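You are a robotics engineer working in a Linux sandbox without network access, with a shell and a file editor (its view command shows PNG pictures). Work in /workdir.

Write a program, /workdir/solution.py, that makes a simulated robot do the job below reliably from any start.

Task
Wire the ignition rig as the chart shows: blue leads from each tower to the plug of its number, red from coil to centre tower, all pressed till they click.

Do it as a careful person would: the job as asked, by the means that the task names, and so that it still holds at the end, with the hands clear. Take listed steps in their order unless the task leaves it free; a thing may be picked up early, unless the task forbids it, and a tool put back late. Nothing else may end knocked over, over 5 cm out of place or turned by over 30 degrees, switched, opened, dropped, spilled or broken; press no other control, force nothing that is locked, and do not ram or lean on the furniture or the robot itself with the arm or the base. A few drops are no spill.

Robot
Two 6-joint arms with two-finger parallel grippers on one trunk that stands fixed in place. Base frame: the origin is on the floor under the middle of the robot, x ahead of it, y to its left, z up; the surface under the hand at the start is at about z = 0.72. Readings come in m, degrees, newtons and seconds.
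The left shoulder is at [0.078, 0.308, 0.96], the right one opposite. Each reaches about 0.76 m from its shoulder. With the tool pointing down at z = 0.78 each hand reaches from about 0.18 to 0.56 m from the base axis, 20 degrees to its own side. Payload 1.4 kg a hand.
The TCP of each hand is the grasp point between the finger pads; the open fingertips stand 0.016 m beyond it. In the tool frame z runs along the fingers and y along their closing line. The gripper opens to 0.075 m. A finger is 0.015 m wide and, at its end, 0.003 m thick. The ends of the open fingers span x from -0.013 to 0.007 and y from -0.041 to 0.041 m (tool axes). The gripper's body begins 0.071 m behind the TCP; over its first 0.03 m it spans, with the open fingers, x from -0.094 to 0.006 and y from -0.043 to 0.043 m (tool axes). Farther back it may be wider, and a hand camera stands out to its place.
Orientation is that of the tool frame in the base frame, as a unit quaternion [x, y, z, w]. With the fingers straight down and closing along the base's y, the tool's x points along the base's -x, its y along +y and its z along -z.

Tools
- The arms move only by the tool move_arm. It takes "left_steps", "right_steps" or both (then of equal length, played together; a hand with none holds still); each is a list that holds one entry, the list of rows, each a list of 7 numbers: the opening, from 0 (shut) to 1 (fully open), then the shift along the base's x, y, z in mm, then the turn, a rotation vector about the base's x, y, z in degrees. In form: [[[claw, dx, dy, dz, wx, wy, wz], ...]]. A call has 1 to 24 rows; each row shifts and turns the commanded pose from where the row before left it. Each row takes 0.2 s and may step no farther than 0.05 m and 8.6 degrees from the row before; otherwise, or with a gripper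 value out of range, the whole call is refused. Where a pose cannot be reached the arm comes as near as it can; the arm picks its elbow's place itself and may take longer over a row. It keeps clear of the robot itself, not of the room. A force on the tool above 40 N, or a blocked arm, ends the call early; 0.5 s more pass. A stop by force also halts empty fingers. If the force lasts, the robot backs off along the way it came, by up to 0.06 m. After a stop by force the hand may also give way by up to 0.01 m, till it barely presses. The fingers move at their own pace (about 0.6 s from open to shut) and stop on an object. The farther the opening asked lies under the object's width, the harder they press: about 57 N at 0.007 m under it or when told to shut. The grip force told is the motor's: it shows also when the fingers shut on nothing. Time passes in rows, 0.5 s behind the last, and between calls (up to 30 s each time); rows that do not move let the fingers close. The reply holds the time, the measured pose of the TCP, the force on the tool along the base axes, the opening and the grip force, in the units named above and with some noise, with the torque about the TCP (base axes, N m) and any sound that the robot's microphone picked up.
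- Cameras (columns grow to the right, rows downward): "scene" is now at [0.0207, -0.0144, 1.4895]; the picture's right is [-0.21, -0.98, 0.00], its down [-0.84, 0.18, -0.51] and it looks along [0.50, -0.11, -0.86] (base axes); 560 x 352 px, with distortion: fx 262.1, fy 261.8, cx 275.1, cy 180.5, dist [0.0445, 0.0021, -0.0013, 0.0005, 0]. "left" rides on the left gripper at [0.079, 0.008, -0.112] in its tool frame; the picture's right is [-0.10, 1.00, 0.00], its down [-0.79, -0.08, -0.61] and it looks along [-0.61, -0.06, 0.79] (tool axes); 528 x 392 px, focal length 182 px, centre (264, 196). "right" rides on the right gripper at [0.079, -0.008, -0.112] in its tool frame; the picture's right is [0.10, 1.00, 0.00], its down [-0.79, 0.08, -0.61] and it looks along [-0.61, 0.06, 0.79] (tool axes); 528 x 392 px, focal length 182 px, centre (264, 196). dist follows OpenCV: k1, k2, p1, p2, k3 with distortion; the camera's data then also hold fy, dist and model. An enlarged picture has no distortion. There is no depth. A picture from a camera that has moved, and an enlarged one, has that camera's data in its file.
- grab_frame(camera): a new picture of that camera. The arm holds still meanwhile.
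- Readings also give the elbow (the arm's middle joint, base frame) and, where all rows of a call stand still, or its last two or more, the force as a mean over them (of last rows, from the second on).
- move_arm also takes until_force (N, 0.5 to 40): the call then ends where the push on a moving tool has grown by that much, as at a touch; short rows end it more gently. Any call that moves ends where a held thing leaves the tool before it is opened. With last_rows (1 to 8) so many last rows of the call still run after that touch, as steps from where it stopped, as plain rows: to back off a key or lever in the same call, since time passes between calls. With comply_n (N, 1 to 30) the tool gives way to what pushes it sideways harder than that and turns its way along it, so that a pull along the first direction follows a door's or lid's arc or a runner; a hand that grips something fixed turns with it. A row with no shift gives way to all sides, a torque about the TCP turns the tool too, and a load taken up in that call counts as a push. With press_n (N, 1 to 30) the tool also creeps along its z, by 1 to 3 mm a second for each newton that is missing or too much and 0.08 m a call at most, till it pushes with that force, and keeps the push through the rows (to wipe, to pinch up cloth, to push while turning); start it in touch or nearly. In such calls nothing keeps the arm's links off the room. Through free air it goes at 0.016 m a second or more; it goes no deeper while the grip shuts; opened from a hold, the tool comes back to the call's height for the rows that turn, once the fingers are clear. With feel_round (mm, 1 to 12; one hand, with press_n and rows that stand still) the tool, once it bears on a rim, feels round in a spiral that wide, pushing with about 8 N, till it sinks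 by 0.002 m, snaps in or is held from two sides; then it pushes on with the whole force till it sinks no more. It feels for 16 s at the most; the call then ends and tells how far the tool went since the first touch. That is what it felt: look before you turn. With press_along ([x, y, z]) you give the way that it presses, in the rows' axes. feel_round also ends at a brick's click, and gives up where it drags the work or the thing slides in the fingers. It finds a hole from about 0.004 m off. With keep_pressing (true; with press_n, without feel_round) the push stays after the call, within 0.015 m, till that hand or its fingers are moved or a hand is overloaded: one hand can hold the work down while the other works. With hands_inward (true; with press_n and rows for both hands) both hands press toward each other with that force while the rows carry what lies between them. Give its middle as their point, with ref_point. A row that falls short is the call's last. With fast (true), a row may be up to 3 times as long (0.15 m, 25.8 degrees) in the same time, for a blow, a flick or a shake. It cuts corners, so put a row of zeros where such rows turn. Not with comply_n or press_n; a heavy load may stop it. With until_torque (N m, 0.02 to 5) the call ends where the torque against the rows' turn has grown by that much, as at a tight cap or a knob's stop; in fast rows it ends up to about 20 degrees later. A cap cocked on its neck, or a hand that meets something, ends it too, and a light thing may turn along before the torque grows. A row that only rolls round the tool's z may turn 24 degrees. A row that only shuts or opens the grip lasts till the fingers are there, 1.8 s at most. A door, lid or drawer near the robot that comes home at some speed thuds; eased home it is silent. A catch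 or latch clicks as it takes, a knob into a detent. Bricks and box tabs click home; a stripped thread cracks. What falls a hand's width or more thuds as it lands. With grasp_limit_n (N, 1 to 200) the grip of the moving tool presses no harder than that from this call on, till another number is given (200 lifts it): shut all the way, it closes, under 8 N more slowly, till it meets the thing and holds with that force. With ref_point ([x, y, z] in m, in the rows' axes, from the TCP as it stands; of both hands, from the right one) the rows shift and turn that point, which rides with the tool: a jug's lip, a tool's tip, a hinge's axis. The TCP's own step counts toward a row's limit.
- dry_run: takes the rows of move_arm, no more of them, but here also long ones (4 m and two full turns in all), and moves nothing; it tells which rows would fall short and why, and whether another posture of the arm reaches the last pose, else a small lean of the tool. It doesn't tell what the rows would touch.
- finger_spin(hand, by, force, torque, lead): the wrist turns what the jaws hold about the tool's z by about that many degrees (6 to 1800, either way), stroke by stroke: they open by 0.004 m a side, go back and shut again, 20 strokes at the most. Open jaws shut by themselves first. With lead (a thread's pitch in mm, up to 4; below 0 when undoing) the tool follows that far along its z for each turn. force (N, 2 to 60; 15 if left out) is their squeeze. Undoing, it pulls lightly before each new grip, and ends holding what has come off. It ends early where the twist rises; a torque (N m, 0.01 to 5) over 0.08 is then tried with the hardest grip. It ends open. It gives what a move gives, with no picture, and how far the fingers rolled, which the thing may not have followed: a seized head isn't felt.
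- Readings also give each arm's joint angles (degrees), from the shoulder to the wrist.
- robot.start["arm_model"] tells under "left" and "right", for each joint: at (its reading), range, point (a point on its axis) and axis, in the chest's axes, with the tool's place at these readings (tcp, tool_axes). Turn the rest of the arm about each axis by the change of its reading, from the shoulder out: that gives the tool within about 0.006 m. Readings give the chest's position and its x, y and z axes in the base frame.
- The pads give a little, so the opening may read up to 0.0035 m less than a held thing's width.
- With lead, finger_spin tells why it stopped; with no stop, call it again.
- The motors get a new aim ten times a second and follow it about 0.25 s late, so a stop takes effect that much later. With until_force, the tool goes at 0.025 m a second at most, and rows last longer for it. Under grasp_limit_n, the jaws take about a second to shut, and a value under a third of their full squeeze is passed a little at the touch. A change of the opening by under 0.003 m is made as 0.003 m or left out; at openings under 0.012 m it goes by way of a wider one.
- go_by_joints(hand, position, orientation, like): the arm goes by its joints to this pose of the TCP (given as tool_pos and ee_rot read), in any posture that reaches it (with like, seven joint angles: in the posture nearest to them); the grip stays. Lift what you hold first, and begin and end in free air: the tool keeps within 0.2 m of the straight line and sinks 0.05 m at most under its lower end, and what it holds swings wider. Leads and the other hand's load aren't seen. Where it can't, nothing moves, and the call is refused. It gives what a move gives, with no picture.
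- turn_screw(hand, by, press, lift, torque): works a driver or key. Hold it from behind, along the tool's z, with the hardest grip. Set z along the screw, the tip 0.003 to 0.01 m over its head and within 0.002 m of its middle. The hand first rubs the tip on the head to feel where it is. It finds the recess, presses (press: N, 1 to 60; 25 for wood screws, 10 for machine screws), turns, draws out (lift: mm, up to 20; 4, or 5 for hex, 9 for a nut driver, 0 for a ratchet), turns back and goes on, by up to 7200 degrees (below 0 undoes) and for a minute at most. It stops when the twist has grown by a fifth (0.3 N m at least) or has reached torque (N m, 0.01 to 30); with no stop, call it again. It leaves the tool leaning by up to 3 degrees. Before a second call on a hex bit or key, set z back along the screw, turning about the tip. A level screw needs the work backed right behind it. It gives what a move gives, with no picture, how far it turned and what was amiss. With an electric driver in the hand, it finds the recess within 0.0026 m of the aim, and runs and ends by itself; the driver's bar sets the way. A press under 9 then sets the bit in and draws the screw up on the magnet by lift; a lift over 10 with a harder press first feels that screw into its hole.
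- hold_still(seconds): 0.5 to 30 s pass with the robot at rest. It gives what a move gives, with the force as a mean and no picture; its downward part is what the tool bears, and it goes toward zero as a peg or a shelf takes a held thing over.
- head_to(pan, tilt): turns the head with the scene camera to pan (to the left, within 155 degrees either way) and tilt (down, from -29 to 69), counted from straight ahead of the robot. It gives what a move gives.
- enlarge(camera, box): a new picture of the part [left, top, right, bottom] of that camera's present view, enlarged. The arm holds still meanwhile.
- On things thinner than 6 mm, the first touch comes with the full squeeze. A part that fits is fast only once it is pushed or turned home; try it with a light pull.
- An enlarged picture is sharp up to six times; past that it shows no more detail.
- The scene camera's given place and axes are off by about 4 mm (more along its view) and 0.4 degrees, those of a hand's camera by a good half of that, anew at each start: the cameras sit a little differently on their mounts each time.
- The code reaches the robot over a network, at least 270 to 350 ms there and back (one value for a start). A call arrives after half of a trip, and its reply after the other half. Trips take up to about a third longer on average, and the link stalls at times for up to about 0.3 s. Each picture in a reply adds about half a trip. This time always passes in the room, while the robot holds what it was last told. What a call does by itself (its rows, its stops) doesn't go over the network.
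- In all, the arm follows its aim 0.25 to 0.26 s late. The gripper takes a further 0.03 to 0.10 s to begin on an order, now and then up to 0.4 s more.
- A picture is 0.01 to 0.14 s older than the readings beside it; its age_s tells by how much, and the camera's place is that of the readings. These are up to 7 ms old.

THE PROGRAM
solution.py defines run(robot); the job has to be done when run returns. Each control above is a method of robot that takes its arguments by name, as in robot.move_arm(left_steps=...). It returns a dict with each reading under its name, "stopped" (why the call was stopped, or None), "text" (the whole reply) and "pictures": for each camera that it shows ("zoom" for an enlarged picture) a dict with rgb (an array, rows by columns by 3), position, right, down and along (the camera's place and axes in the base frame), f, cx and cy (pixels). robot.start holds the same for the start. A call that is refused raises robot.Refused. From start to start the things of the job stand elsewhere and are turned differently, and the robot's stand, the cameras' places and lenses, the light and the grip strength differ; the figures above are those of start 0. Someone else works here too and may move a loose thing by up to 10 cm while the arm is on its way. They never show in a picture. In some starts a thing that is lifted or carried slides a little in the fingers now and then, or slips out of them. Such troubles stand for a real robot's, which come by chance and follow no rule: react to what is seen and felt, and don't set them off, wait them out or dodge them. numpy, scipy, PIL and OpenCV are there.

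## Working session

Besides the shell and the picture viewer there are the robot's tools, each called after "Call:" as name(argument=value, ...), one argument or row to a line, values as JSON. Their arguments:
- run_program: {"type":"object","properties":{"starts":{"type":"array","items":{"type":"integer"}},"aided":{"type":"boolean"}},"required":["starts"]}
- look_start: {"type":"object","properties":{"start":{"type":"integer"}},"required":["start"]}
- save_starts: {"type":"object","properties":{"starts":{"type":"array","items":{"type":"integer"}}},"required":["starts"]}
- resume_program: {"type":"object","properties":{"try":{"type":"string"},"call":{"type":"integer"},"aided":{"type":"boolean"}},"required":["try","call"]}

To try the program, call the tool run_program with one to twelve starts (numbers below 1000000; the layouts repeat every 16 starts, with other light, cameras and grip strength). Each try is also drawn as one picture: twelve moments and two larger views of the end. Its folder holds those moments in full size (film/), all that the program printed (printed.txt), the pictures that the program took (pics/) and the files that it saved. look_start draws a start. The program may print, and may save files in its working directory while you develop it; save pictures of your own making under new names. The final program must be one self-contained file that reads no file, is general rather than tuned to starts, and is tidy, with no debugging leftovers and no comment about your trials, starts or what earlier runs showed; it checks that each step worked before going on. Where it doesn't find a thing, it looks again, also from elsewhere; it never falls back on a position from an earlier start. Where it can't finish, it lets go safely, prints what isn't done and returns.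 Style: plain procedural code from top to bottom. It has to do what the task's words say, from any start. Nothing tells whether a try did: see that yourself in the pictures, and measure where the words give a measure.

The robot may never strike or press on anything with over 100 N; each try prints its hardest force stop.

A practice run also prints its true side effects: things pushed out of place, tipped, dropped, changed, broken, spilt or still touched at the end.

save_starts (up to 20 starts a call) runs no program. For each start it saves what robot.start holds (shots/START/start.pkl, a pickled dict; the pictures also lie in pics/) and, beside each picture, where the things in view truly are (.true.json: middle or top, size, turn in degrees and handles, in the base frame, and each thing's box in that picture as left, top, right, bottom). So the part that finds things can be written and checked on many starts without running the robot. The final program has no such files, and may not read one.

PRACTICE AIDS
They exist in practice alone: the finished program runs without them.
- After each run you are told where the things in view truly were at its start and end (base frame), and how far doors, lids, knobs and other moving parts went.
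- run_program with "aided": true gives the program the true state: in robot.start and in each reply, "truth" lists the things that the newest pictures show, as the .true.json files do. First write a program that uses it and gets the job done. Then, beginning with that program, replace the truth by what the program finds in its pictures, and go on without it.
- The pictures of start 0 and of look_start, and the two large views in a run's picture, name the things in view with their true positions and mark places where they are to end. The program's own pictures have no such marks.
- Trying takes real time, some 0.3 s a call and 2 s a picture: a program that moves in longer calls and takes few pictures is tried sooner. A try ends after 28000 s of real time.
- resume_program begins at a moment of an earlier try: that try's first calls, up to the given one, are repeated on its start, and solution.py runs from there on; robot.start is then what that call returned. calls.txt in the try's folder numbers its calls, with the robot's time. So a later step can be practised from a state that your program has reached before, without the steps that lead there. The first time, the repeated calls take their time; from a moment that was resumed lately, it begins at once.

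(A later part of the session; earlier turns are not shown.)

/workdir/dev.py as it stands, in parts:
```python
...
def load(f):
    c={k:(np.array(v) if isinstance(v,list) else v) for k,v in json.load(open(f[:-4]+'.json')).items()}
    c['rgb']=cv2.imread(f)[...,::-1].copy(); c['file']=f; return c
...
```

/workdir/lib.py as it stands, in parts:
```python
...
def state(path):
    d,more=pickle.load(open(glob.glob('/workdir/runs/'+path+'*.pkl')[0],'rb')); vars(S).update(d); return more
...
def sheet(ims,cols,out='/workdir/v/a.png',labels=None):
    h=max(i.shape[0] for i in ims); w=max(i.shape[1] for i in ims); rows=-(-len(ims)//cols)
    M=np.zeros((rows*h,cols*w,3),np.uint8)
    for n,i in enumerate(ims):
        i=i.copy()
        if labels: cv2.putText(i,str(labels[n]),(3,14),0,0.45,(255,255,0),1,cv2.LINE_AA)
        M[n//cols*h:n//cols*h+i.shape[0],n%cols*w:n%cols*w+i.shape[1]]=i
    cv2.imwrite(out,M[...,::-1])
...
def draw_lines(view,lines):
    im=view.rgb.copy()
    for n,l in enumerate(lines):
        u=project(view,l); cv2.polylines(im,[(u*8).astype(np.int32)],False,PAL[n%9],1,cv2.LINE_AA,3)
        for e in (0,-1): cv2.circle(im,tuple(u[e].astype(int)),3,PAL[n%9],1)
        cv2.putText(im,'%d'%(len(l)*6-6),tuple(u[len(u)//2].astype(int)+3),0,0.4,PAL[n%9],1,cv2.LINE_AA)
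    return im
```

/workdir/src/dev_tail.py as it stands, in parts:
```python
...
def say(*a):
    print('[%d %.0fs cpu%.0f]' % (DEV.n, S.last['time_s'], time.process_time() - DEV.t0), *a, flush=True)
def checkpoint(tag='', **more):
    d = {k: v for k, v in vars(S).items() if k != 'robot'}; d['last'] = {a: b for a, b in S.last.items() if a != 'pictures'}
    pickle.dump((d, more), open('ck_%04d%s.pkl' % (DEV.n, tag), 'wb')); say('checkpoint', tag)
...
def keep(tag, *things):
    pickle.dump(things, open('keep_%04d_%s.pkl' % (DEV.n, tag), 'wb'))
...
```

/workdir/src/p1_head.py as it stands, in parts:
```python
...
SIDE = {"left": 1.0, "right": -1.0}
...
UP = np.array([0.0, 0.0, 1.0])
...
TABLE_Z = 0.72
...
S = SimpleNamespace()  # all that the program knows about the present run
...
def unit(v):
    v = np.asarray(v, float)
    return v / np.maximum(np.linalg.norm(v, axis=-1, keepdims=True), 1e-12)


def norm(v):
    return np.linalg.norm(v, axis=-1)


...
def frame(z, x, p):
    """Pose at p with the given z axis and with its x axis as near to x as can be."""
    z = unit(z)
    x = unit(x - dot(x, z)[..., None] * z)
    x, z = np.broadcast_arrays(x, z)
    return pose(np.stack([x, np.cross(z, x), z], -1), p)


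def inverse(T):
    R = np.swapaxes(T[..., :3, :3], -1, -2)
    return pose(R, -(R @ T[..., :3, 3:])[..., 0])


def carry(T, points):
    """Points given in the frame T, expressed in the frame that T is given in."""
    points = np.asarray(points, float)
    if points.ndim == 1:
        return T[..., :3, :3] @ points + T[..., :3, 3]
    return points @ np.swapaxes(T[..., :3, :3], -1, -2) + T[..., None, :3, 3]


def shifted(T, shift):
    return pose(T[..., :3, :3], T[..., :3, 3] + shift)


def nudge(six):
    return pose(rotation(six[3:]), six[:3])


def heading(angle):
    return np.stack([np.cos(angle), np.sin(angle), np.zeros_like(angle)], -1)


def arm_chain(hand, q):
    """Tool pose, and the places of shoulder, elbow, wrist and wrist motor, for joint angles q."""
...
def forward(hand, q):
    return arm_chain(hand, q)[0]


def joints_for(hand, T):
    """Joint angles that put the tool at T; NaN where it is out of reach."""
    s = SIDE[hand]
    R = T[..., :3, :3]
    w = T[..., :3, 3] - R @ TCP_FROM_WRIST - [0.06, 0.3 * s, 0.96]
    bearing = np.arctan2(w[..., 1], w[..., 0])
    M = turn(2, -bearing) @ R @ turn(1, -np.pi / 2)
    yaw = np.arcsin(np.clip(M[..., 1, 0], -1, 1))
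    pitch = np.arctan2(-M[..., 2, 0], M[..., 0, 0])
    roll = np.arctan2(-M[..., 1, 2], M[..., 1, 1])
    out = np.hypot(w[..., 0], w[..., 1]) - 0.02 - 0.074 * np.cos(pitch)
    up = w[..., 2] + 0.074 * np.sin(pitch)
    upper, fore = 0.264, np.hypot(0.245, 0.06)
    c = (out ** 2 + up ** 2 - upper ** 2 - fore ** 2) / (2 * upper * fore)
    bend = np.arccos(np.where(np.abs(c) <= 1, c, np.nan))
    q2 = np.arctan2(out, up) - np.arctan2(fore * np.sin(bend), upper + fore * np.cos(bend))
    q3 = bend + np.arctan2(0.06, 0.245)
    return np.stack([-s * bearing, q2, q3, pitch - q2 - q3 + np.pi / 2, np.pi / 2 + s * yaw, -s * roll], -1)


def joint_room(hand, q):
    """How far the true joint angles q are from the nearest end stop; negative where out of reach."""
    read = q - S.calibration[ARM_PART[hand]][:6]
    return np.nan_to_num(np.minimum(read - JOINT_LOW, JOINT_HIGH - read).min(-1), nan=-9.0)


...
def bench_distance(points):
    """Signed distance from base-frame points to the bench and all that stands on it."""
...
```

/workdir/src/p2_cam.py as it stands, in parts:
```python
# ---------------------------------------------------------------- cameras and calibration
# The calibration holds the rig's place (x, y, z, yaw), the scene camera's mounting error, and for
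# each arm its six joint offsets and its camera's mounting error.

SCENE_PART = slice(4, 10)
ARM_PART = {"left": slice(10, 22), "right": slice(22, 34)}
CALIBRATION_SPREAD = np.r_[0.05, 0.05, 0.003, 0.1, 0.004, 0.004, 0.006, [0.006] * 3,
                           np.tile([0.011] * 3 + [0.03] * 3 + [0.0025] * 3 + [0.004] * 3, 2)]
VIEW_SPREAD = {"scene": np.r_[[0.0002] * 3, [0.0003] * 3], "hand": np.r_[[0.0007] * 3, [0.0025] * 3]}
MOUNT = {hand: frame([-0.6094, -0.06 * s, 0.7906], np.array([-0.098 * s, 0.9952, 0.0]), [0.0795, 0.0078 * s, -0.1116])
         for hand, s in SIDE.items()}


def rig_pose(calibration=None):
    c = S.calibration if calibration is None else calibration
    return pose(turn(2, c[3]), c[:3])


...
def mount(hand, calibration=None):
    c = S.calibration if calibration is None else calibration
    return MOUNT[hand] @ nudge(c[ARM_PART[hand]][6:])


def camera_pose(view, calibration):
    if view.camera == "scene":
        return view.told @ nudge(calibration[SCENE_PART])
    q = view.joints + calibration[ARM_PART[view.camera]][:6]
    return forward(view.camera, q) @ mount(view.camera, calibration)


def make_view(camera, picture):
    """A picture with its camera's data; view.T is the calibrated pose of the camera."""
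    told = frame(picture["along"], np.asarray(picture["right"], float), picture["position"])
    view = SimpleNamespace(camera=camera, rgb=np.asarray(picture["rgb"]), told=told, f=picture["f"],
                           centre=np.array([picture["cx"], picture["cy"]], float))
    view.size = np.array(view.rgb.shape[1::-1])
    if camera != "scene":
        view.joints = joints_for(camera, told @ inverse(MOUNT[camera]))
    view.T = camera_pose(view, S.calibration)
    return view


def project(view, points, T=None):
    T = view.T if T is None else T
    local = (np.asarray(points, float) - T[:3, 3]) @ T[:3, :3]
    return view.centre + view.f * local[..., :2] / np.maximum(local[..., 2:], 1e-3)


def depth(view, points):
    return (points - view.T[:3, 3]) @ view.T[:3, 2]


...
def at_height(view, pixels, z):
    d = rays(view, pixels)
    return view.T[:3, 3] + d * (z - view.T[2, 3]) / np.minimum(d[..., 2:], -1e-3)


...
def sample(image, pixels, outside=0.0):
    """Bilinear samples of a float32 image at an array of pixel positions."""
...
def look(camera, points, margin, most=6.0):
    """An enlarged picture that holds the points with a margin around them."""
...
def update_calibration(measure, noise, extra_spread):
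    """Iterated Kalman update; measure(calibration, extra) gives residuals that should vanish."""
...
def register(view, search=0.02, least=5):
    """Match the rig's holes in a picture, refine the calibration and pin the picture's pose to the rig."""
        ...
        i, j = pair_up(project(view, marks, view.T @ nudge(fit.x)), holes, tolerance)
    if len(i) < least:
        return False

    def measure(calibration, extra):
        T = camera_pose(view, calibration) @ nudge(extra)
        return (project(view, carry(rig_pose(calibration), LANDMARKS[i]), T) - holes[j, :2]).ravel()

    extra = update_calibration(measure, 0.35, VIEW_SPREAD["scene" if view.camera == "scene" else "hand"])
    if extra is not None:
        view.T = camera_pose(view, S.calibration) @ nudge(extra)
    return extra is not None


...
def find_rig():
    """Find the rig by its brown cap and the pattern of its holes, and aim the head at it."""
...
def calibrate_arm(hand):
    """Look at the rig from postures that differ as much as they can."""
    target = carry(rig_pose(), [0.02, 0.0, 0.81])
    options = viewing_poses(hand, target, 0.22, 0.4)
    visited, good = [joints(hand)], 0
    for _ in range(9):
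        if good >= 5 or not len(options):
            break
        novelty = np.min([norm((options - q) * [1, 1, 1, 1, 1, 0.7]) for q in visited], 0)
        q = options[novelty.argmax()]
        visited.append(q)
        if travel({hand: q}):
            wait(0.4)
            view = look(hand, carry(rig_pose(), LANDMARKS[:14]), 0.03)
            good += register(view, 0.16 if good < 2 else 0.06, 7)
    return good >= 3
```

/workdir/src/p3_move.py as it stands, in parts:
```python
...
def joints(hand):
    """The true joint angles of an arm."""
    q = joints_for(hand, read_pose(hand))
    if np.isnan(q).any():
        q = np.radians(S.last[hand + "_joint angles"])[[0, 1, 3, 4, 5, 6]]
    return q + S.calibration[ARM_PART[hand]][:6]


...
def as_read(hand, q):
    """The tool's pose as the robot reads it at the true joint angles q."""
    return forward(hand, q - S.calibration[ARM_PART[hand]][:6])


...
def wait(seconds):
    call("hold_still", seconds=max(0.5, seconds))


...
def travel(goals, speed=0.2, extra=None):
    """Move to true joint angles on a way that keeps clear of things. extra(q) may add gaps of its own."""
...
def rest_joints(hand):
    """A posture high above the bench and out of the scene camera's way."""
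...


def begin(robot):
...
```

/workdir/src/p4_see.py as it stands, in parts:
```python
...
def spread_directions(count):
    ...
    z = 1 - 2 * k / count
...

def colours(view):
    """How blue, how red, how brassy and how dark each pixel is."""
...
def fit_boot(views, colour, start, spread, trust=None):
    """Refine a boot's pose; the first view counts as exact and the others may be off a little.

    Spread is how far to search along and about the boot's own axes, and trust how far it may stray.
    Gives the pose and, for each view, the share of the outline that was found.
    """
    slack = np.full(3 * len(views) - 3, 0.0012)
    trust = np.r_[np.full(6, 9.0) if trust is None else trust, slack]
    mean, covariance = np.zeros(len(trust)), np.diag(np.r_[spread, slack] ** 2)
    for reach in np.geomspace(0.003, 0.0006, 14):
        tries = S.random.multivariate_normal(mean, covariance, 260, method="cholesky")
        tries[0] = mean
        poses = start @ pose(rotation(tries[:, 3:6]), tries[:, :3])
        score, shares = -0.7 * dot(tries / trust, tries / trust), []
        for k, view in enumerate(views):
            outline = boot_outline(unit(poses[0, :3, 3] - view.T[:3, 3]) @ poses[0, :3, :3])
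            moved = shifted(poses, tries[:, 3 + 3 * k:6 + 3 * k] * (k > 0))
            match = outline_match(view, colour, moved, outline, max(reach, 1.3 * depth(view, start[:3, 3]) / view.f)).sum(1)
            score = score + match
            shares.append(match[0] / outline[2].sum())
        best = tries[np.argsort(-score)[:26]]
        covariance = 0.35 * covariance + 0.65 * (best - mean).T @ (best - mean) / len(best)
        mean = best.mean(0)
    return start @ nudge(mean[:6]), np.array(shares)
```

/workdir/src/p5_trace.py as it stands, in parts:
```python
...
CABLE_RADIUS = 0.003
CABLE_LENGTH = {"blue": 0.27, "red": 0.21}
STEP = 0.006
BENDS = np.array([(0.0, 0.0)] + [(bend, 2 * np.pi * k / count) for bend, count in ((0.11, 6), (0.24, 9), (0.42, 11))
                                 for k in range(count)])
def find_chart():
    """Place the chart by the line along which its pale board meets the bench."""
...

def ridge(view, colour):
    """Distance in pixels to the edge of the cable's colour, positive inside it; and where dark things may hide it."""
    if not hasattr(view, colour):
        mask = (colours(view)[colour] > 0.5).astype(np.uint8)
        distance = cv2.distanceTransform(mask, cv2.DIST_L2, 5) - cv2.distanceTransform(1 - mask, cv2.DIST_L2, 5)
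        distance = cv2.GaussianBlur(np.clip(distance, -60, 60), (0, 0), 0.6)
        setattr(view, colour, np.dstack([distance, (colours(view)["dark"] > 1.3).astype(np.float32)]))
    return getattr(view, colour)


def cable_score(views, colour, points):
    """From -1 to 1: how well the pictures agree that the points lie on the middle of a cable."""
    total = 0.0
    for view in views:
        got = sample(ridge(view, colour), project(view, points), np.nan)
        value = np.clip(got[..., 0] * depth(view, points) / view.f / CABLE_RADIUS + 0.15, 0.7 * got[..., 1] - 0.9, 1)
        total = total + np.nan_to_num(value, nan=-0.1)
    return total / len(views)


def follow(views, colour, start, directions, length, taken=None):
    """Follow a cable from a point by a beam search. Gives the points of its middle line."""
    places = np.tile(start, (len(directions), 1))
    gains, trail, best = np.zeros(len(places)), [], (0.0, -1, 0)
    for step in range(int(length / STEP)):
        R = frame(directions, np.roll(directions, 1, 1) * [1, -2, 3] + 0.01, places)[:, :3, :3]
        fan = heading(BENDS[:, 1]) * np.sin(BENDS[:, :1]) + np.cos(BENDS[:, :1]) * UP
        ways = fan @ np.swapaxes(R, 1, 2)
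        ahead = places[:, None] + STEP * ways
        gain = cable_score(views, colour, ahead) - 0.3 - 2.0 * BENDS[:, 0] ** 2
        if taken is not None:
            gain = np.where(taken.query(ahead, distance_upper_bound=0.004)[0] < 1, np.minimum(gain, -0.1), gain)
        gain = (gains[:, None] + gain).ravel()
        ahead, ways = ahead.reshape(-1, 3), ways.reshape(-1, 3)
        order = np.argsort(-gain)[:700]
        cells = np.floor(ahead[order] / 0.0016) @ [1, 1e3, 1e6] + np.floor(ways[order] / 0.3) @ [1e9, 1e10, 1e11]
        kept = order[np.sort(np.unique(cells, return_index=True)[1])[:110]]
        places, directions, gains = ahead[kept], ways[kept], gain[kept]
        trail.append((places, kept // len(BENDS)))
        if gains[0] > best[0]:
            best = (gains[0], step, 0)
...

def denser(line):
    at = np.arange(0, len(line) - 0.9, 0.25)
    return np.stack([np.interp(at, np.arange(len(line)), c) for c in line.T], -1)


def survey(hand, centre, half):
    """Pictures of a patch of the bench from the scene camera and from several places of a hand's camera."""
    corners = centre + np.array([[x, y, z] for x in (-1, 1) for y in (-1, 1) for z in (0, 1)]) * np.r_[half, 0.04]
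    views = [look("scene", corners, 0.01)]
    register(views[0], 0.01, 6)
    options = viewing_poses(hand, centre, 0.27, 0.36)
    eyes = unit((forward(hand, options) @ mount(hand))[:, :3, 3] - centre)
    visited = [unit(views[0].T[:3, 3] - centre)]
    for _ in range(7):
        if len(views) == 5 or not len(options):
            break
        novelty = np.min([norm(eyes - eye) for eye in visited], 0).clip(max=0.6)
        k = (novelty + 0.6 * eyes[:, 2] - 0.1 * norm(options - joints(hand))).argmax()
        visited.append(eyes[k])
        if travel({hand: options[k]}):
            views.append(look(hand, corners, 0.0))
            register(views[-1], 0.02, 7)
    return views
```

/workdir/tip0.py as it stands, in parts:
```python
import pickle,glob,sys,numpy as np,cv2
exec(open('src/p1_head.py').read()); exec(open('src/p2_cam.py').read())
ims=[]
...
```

```bash
cd /workdir
python3 - <<'E'
s=open('src/p1_head.py').read()
s=s.replace('''    read = q - S.calibration[ARM_PART[hand]][:6]
''','''    read = q - S.calibration[OFFSETS[hand]]
''')
s=s.replace('''def joints_for(hand, T):''','''def gravity_load(hand, q):
    """Rough torques (N m) that the arm's own weight puts on its joints."""
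    T, _, elbow, wrist, motor = arm_chain(hand, q[..., None, :] + 1e-4 * np.eye(7, 6))
    energy = 9.8 * (1.25 * elbow + 0.7 * wrist + 0.35 * motor + carry(T, [-0.024, 0, -0.12]))[..., 2]
    return (energy[..., 6:] - energy[..., :6]) / 1e-4


def joints_for(hand, T):''')
open('src/p1_head.py','w').write(s)
s=open('src/p2_cam.py').read()
a=s.index("# The calibration holds"); b=s.index("MOUNT = {")
s=s[:a]+'''# The calibration holds the rig's place (x, y, z, yaw), the scene camera's mounting error, and for
# each arm its joints' offsets, how they give under load, and its camera's mounting error.

SCENE_PART = slice(4, 10)
OFFSETS = {"left": slice(10, 16), "right": slice(28, 34)}
GIVE = {"left": slice(16, 22), "right": slice(34, 40)}
MOUNT_PART = {"left": slice(22, 28), "right": slice(40, 46)}
USUAL_GIVE = np.array([0.0, 0.0012, 0.001, 0.006, 0.009, 0.005])
CALIBRATION_SPREAD = np.r_[0.05, 0.05, 0.002, 0.1, 0.004, 0.004, 0.006, [0.006] * 3,
                           np.tile(np.r_[[0.011] * 3, [0.03] * 3, 0.4 * USUAL_GIVE + 1e-5, [0.0025] * 3, [0.004] * 3], 2)]
SCENE_PLAY = np.r_[[0.0002] * 3, [0.0003] * 3]
JOINT_PLAY = np.array([0.003, 0.002, 0.002, 0.0026, 0.0026, 0.003])
'''+s[b:]
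s=s.replace("nudge(c[ARM_PART[hand]][6:])","nudge(c[MOUNT_PART[hand]])")
a=s.index("def camera_pose"); b=s.index("def make_view")
s=s[:a]+'''def joint_error(hand, load, calibration):
    return calibration[OFFSETS[hand]] + (USUAL_GIVE + calibration[GIVE[hand]]) * load


def camera_pose(view, calibration, play=np.zeros(6)):
    if view.camera == "scene":
        return view.told @ nudge(calibration[SCENE_PART] + play)
    q = view.joints + joint_error(view.camera, view.load, calibration) + play
    return forward(view.camera, q) @ mount(view.camera, calibration)


'''+s[b:]
s=s.replace('''inverse(MOUNT[camera]))
''','''inverse(MOUNT[camera]))
        view.load = gravity_load(camera, view.joints)
''')
s=s.replace('''    view.size = np.array(view.rgb.shape[1::-1])
''','''    view.size = np.array(view.rgb.shape[1::-1])
    view.slack = 0.0012 if camera == "scene" else 0.003
''')
s=s.replace('''    def measure(calibration, extra):
        T = camera_pose(view, calibration) @ nudge(extra)
''','''    def measure(calibration, play):
        T = camera_pose(view, calibration, play)
''')
s=s.replace('''    extra = update_calibration(measure, 0.35, VIEW_SPREAD["scene" if view.camera == "scene" else "hand"])
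    if extra is not None:
        view.T = camera_pose(view, S.calibration) @ nudge(extra)
    return extra is not None''','''    play = update_calibration(measure, 0.35, SCENE_PLAY if view.camera == "scene" else JOINT_PLAY)
    if play is not None:
        view.T, view.slack = camera_pose(view, S.calibration, play), 0.0008
    return play is not None''')
s=s.replace('''            wait(0.4)
            view = look(hand, carry''','''            view = look(hand, carry''').replace("if good >= 5 or","if good >= 6 or").replace("for _ in range(9):\n        if good","for _ in range(10):\n        if good")
open('src/p2_cam.py','w').write(s)
s=open('src/p3_move.py').read()
s=s.replace("    return q + S.calibration[ARM_PART[hand]][:6]","    return q + joint_error(hand, gravity_load(hand, q), S.calibration)")
s=s.replace("    return forward(hand, q - S.calibration[ARM_PART[hand]][:6])","    return forward(hand, q - joint_error(hand, gravity_load(hand, q - S.calibration[OFFSETS[hand]]), S.calibration))")
open('src/p3_move.py','w').write(s)
s=open('src/p4_see.py').read()
s=s.replace("slack = np.full(3 * len(views) - 3, 0.0012)","slack = np.repeat([0.0015 if view.camera == views[0].camera else 0.003 for view in views[1:]], 3)")
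open('src/p4_see.py','w').write(s)

s=open('src/p5_trace.py').read()
s=s.replace("((0.11, 6), (0.24, 9), (0.42, 11))","((0.11, 6), (0.24, 9), (0.42, 11), (0.65, 12))")
a=s.index("def ridge("); b=s.index("def denser")
s=s[:a]+'''def ridge(view, colour):
    """Distance in pixels to the edge of the cable's colour, positive inside it; and where dark things may hide it."""
    mask = (colours(view)[colour] > 0.5).astype(np.uint8)
    distance = cv2.distanceTransform(mask, cv2.DIST_L2, 5) - cv2.distanceTransform(1 - mask, cv2.DIST_L2, 5)
    distance = cv2.GaussianBlur(np.clip(distance, -60, 60), (0, 0), 0.6)
    hidden = (colours(view)["dark"] > 1.3) | (colours(view)["red" if colour == "blue" else "blue"] > 0.5)
    return np.dstack([distance, hidden & (mask == 0)]).astype(np.float32)


def cable_score(views, ridges, points):
    """How well the pictures agree that the points lie on the middle of a cable (at most 1)."""
    total = 0.0
    for view, image in zip(views, ridges):
        got = sample(image, project(view, points), np.nan)
        value = np.clip(got[..., 0] * depth(view, points) / view.f / CABLE_RADIUS + 0.15, -1.3, 1)
        total = total + np.nan_to_num(value * (1 - got[..., 1]) - 0.1 * got[..., 1], nan=-0.1)
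    return total / len(views)


def crest_rays(view, image, heights, most):
    """Points at the given heights on the rays through the middle of the cables in a picture."""
    distance = image[..., 0] * (1 - image[..., 1])
    pixels = np.argwhere((distance > 0.8) & (distance >= cv2.dilate(distance, np.ones((3, 3))) - 0.2))[:, ::-1]
    return np.stack([at_height(view, pixels[::len(pixels) // most + 1], z) for z in heights], 1)


def align_views(views):
    """Shift each picture's camera a little, so that all agree on the cables that the first one shows."""
    heights = TABLE_Z + CABLE_RADIUS + np.arange(0, 0.04, 0.0015)
    ridges = [np.maximum(ridge(view, "blue"), ridge(view, "red")) * np.float32([1, 0]) for view in views]
    points = crest_rays(views[0], ridges[0], heights, 250)
    if len(points) < 20:
        return
    grid = np.array([(x, y, 0) for x in range(-7, 8) for y in range(-7, 8) if x * x + y * y < 55]) * 0.0013
    scores = [cable_score([view], [image], points - grid[:, None, None]).clip(-0.3) for view, image in zip(views[1:], ridges[1:])]
    chosen = np.zeros((len(scores),) + points.shape[:2])
    raised = 0.25 * np.minimum((heights - heights[0]) / 0.006, 1)
    shifts = {}
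    for _ in range(3):
        for k in np.argsort([view.slack for view in views[1:]]):
            fit = (scores[k] + chosen.sum(0) - chosen[k] - raised).max(2).mean(1)
            shifts[k] = (fit - 0.012 * (norm(grid) / views[k + 1].slack) ** 2).argmax()
            chosen[k] = scores[k][shifts[k]]
    for k, index in shifts.items():
        views[k + 1].T = shifted(views[k + 1].T, grid[index])


def follow(views, ridges, start, directions, length):
    """Follow a cable from a point by a beam search. Gives the points of its middle line."""
    places = np.tile(start, (len(directions), 1))
    fan = heading(BENDS[:, 1]) * np.sin(BENDS[:, :1]) + np.cos(BENDS[:, :1]) * UP
    gains, trail, best = np.zeros(len(places)), [], (0.0, -1)
    for step in range(int(length / STEP)):
        ways = fan @ np.swapaxes(frame(directions, np.roll(directions, 1, 1) * [1, -2, 3] + 0.01, places)[:, :3, :3], 1, 2)
        ahead = places[:, None] + STEP * ways
        gain = cable_score(views, ridges, ahead) - 0.25 - 1.3 * BENDS[:, 0] ** 2
        gain = (gains[:, None] + gain - 150 * np.maximum(TABLE_Z + 0.001 - ahead[..., 2], 0)).ravel()
        ahead, ways = ahead.reshape(-1, 3), ways.reshape(-1, 3)
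        order = np.argsort(-gain)[:900]
        cells = np.floor(ahead[order] / 0.0016) @ [1, 1e3, 1e6] + np.floor(ways[order] / 0.35) @ [1e9, 1e10, 1e11]
        kept = order[np.sort(np.unique(cells, return_index=True)[1])[:110]]
        places, directions, gains = ahead[kept], ways[kept], gain[kept]
        trail.append((places, kept // len(BENDS)))
        best = max(best, (gains[0], step))
        if gains[0] < best[0] - 2.0:
            break
    points, index = [], 0
    for places, parents in trail[:best[1] + 1][::-1]:
        points.append(places[index])
        index = parents[index]
    return np.array([start] + points[::-1])


def explain(views, ridges, line, radius=CABLE_RADIUS + 0.001):
    """Mark a traced cable in the pictures as something that may hide other cables."""
    for view, image in zip(views, ridges):
        known = np.zeros(image.shape[:2], np.uint8)
        for point in denser(line):
            if depth(view, point) > 0.03:
                centre = tuple(int(16 * u) for u in project(view, point).clip(-999, 999))
                cv2.circle(known, centre, int(16 * radius * view.f / depth(view, point)), 1, -1, shift=4)
        image[..., 1] = np.maximum(image[..., 1], known * (image[..., 0] > -1))


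def trace_cables(views, colour, top=0.92):
    """The middle lines of all cables of one colour that the pictures show."""
    ridges = [ridge(view, colour) for view in views]
    heights = np.arange(TABLE_Z, top, 0.0015)
    rays_ = np.vstack([crest_rays(view, image, heights, 300) for view, image in zip(views[:3], ridges)])
    if not len(rays_):
        return []
    seeds = rays_[np.arange(len(rays_)), cable_score(views, ridges, rays_).argmax(1)]
    seeds = seeds[bench_distance(seeds) > np.where(seeds[:, 2] > 0.75, 0.001, -0.003)]
    lines, longest = [], CABLE_LENGTH[colour] + 0.03
    for _ in range(30):
        score = cable_score(views, ridges, seeds)
        if not len(seeds) or score.max() < 0.4:
            break
        support = np.exp(-(norm(seeds[:, None] - seeds) / 0.03) ** 2) @ (score > 0.4)
        seed = seeds[(score * np.minimum(support, 12)).argmax()]
        line = follow(views, ridges, seed, spread_directions(30), longest)
        for _ in range(2):
            if len(line) > 4:
                line = follow(views, ridges, line[-1], unit(line[-3:-2] - line[-1]), longest)
        seeds = seeds[cKDTree(denser(np.vstack([seed, seed]))).query(seeds)[0] > 0.005]
        if len(line) >= 6 and np.median(bench_distance(line)) > -0.002:
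            line[1:-1] = (line[:-2] + 2 * line[1:-1] + line[2:]) / 4
            lines.append(line)
            explain(views, ridges, line)
    return lines


'''+s[b:]
s=s.replace('''            register(views[-1], 0.02, 7)
    return views''','''            register(views[-1], 0.035, 5)
    align_views(views)
    return views''')
s=s.replace("cKDTree(denser(np.vstack([seed, seed]))).query(seeds)[0] > 0.005","norm(seeds - seed) > 0.008")
open('src/p5_trace.py','w').write(s)
E
cat > src/e6.py <<'E'
def run(robot):
    begin(robot)
    travel({h: rest_joints(h) for h in SIDE})
    say(find_rig(), S.calibration[:4]); find_chart(); say(np.round(S.chart, 3))
    for h in SIDE:
        say(calibrate_arm(h)); travel({h: rest_joints(h)})
    checkpoint()
    for y in (0.25, -0.25):
        c = carry(rig_pose(), [0.07, y, 0.725])
        h = min(SIDE, key=lambda h: norm(c[:2] - [0.06, 0.3 * SIDE[h]]))
        S.claw[h] = 0.0
        V = survey(h, c, [0.2, 0.15])
        for v in V: vars(v).pop('colours', None)
        keep('survey', V, S.calibration, S.chart); say([v.slack for v in V])
        travel({h: rest_joints(h)})
E
cat > t3.py <<'E'
from lib import *
ims=[];lab=[]
for s in sys.argv[1:]:
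  r,s=s.split(':')
  for s in s.split(','):
   begin_=state(f'{r}_start{s}/ck_')
   for f in sorted(glob.glob(f'runs/{r}_start{s}/keep*survey.pkl')):
    V,c,S.chart=pickle.load(open(f,'rb')); S.calibration=np.r_[c[:10],np.zeros(36)]
    t=time.time()
    if r=='010':
        for v in V: v.slack=0.003
        T0=[v.T for v in V]; align_views(V); print([((v.T-T)[:2,3]*1000).round().tolist() for v,T in zip(V,T0)])
    L=trace_cables(V,'blue'); R=trace_cables(V,'red'); print(s,'%.1fs'%(time.time()-t),[(len(l)*6-6,round(l[:,2].min(),4).item()) for l in L],[(len(l)*6-6) for l in R])
    ims.append(draw_lines(V[0],L+R)); lab.append(s)
sheet(ims,4,labels=lab)
E
python3 t3.py 010:0,1,2,3,4,5,6,7
```

```text
[[0.0, 0.0], [1.0, -3.0], [1.0, -1.0], [0.0, -4.0], [1.0, -7.0]]
0 1.5s [(300, 0.738), (300, 0.7211), (156, 0.7212), (42, 0.7287)] [240, 72, 66, 30]
[[0.0, 0.0], [0.0, 0.0], [0.0, 0.0], [1.0, 0.0], [0.0, 0.0]]
0 0.9s [(300, 0.7215), (294, 0.7217), (252, 0.7245)] []
[[0.0, 0.0], [3.0, 0.0], [0.0, 0.0], [1.0, -1.0], [0.0, 0.0]]
1 1.6s [(294, 0.7209), (294, 0.7211), (168, 0.7217), (114, 0.7219)] [54, 240, 78, 30]
[[0.0, 0.0], [3.0, 4.0], [1.0, 5.0], [3.0, 6.0], [1.0, 5.0]]
1 0.9s [(282, 0.7225), (288, 0.7213), (276, 0.7197)] []
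[[0.0, 0.0], [5.0, -3.0], [3.0, 0.0], [3.0, -1.0], [4.0, -8.0]]
2 1.6s [(288, 0.7209), (270, 0.7215), (288, 0.7213)] [240, 54, 180, 36, 30, 30]
[[0.0, 0.0], [1.0, -1.0], [3.0, 1.0], [1.0, -1.0], [1.0, -3.0]]
2 0.9s [(300, 0.7218), (282, 0.7217), (264, 0.7247)] []
[[0.0, 0.0], [7.0, -3.0], [4.0, -4.0], [4.0, -5.0], [1.0, -3.0]]
3 3.3s [(288, 0.7213), (288, 0.7187)] [240, 72, 48, 36, 36]
[[0.0, 0.0], [0.0, 0.0], [3.0, 1.0], [1.0, 1.0], [3.0, 4.0]]
3 1.0s [(198, 0.7217), (234, 0.7264), (90, 0.7259), (270, 0.7209)] []
[[0.0, 0.0], [4.0, -3.0], [3.0, 0.0], [4.0, -3.0], [4.0, -3.0]]
4 1.4s [(246, 0.7216), (258, 0.7212), (294, 0.7214), (36, 0.7237)] [240, 72, 48, 30]
[[0.0, 0.0], [-4.0, 4.0], [-1.0, 3.0], [-4.0, 1.0], [0.0, 0.0]]
4 1.0s [(144, 0.7212), (42, 0.7256), (294, 0.7217), (204, 0.7218)] []
[[0.0, 0.0], [5.0, -3.0], [1.0, -1.0], [1.0, 3.0], [1.0, 1.0]]
5 1.2s [(288, 0.7204), (264, 0.7207), (288, 0.7216)] [240, 108]
[[0.0, 0.0], [0.0, 8.0], [0.0, 1.0], [3.0, 9.0], [5.0, 8.0]]
5 1.0s [(300, 0.7208), (282, 0.7211), (270, 0.721)] [78]
[[0.0, 0.0], [4.0, 3.0], [3.0, 1.0], [3.0, -1.0], [4.0, -1.0]]
6 1.3s [(294, 0.7224), (264, 0.7232), (216, 0.7212), (48, 0.7228)] [240, 90, 30, 66]
[[0.0, 0.0], [1.0, -1.0], [1.0, 0.0], [3.0, 0.0], [1.0, -1.0]]
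6 0.9s [(252, 0.7211), (282, 0.7213), (300, 0.721)] []
[[0.0, 0.0], [4.0, 0.0], [3.0, 0.0], [3.0, 1.0], [5.0, -3.0]]
7 1.3s [(288, 0.728), (276, 0.7227), (288, 0.7254)] [216, 60, 90, 36]
[[0.0, 0.0], [1.0, -1.0], [1.0, 0.0], [0.0, -1.0], [0.0, 0.0]]
7 1.0s [(288, 0.7249), (264, 0.7217), (300, 0.7211)] []
```

View /workdir/v/a.png

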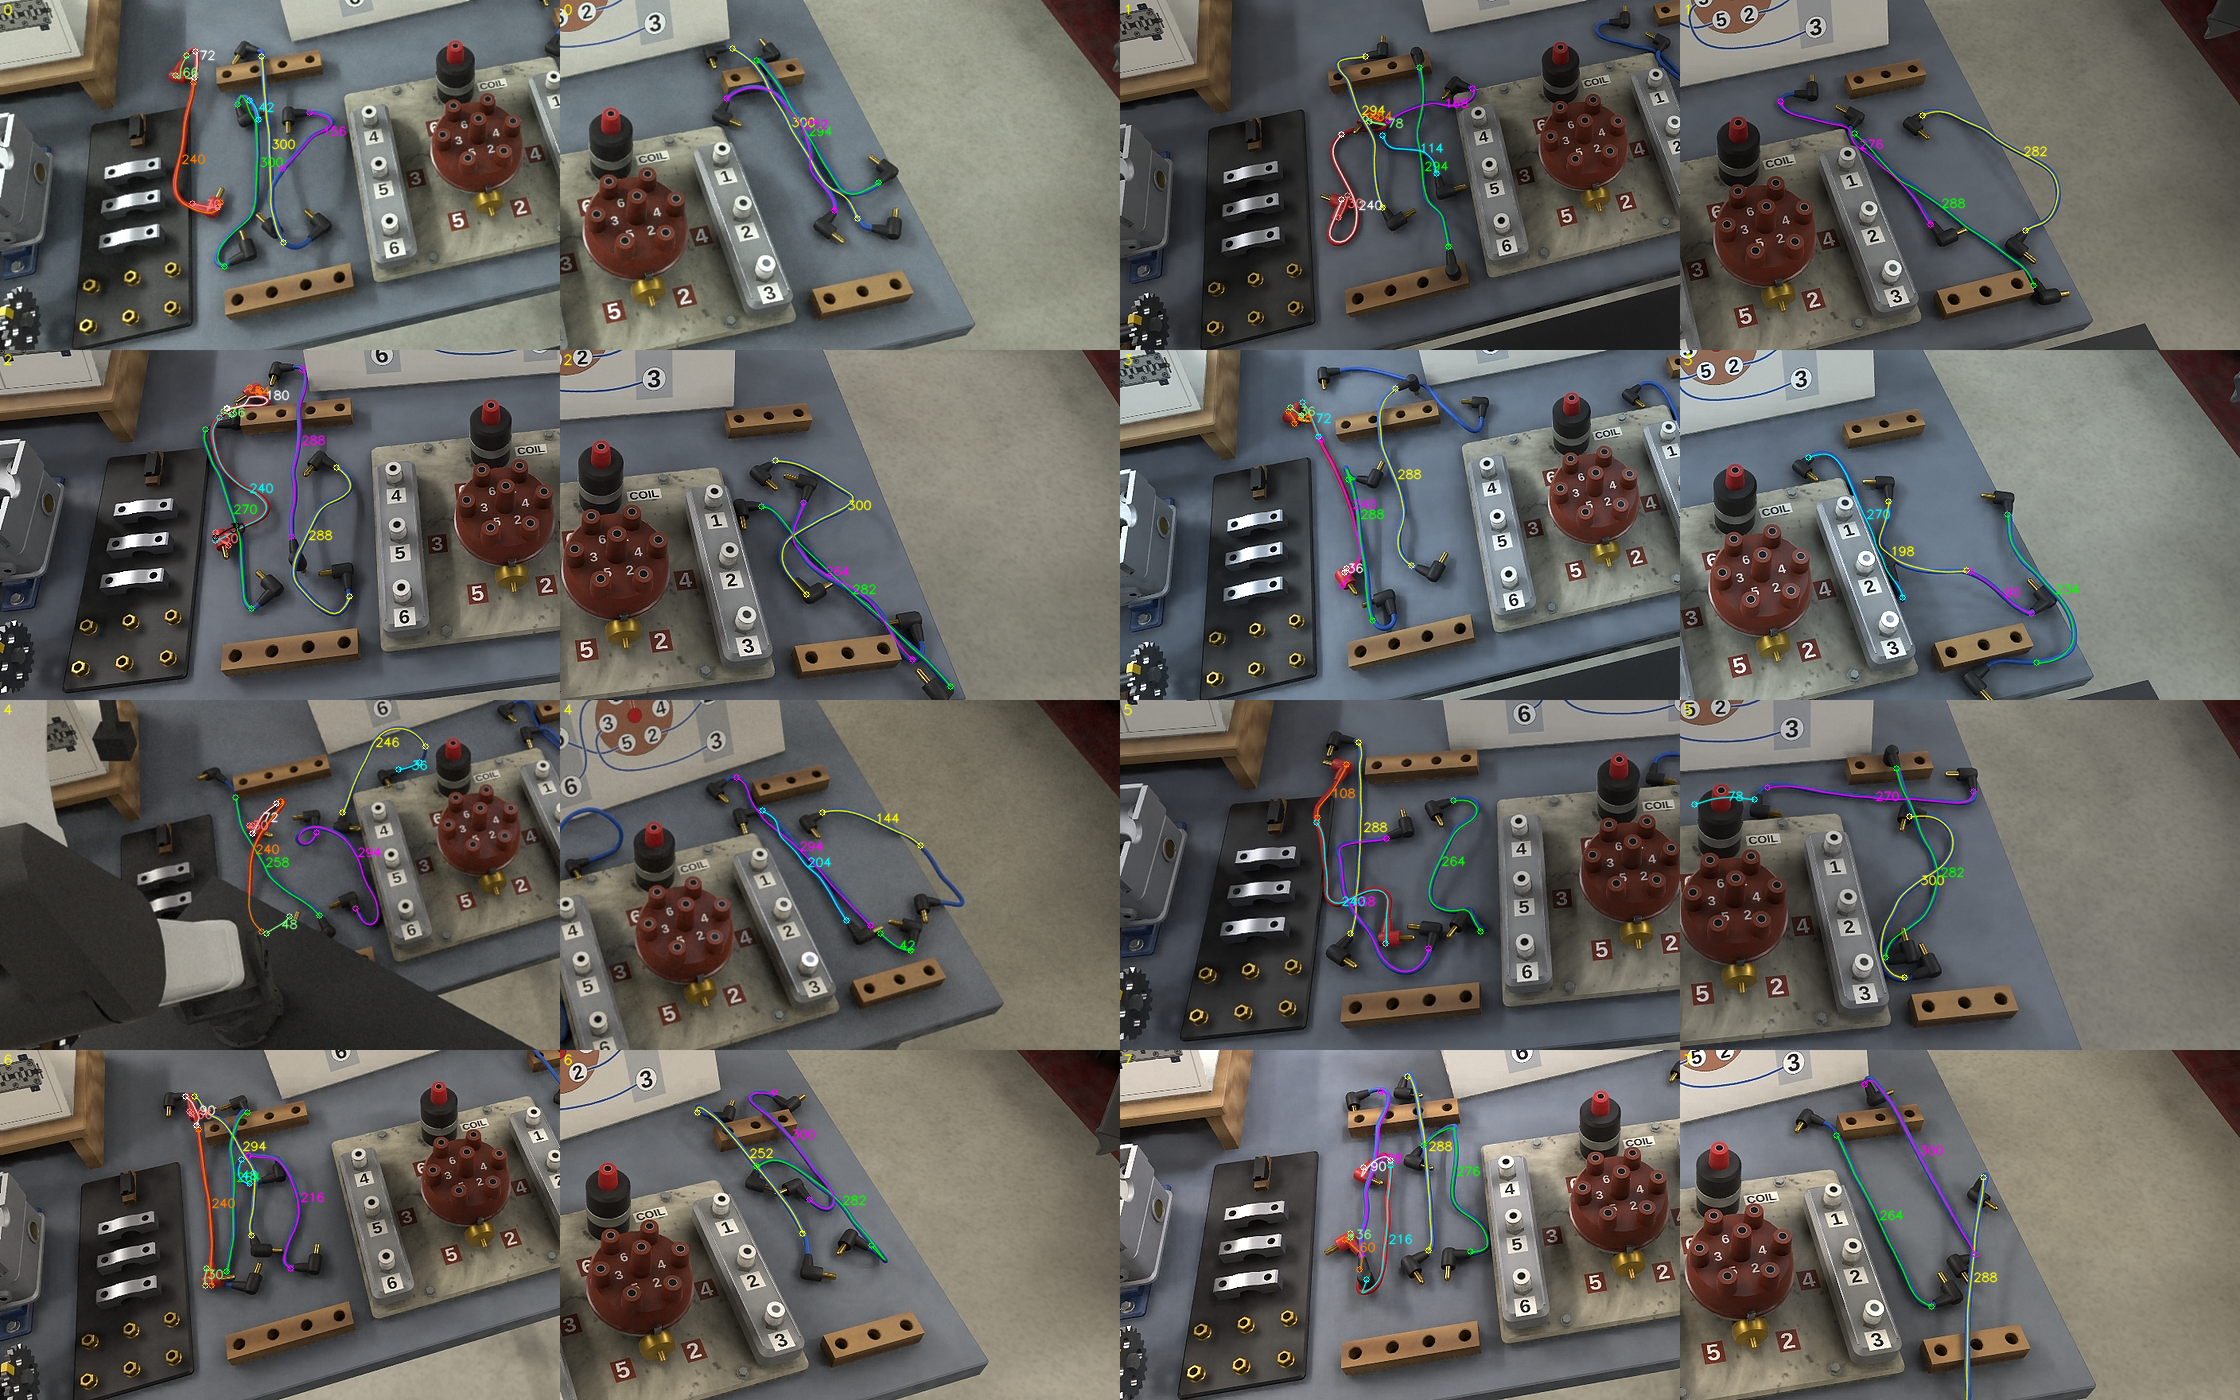

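```bash
cd /workdir && ls && wc -l src/*.py && cat mk.sh
```

```text
ba0.py
ba1.pkl
ba1.py
ba2.pkl
ba2.py
ba3.py
ba4.py
col0.py
dev.py
lib.py
mk.sh
mont.py
ortho.py
pics
rig0.npy
runs
shots
solution.py
src
start0
t1.py
t2.py
t3.py
t4.py
t5.py
t6.pkl
t6.py
t7.py
t8.py
tip0.py
v
   80 src/base.py
   26 src/dev_tail.py
   15 src/e1.py
   31 src/e2.py
   22 src/e3.py
   35 src/e4.py
   33 src/e5.py
   15 src/e6.py
   22 src/e7.py
  271 src/p1_head.py
  285 src/p2_cam.py
  182 src/p3_move.py
  126 src/p4_see.py
  169 src/p5_trace.py
 1312 total
#!/bin/bash
cd /workdir; cat "$@" > solution.py
```

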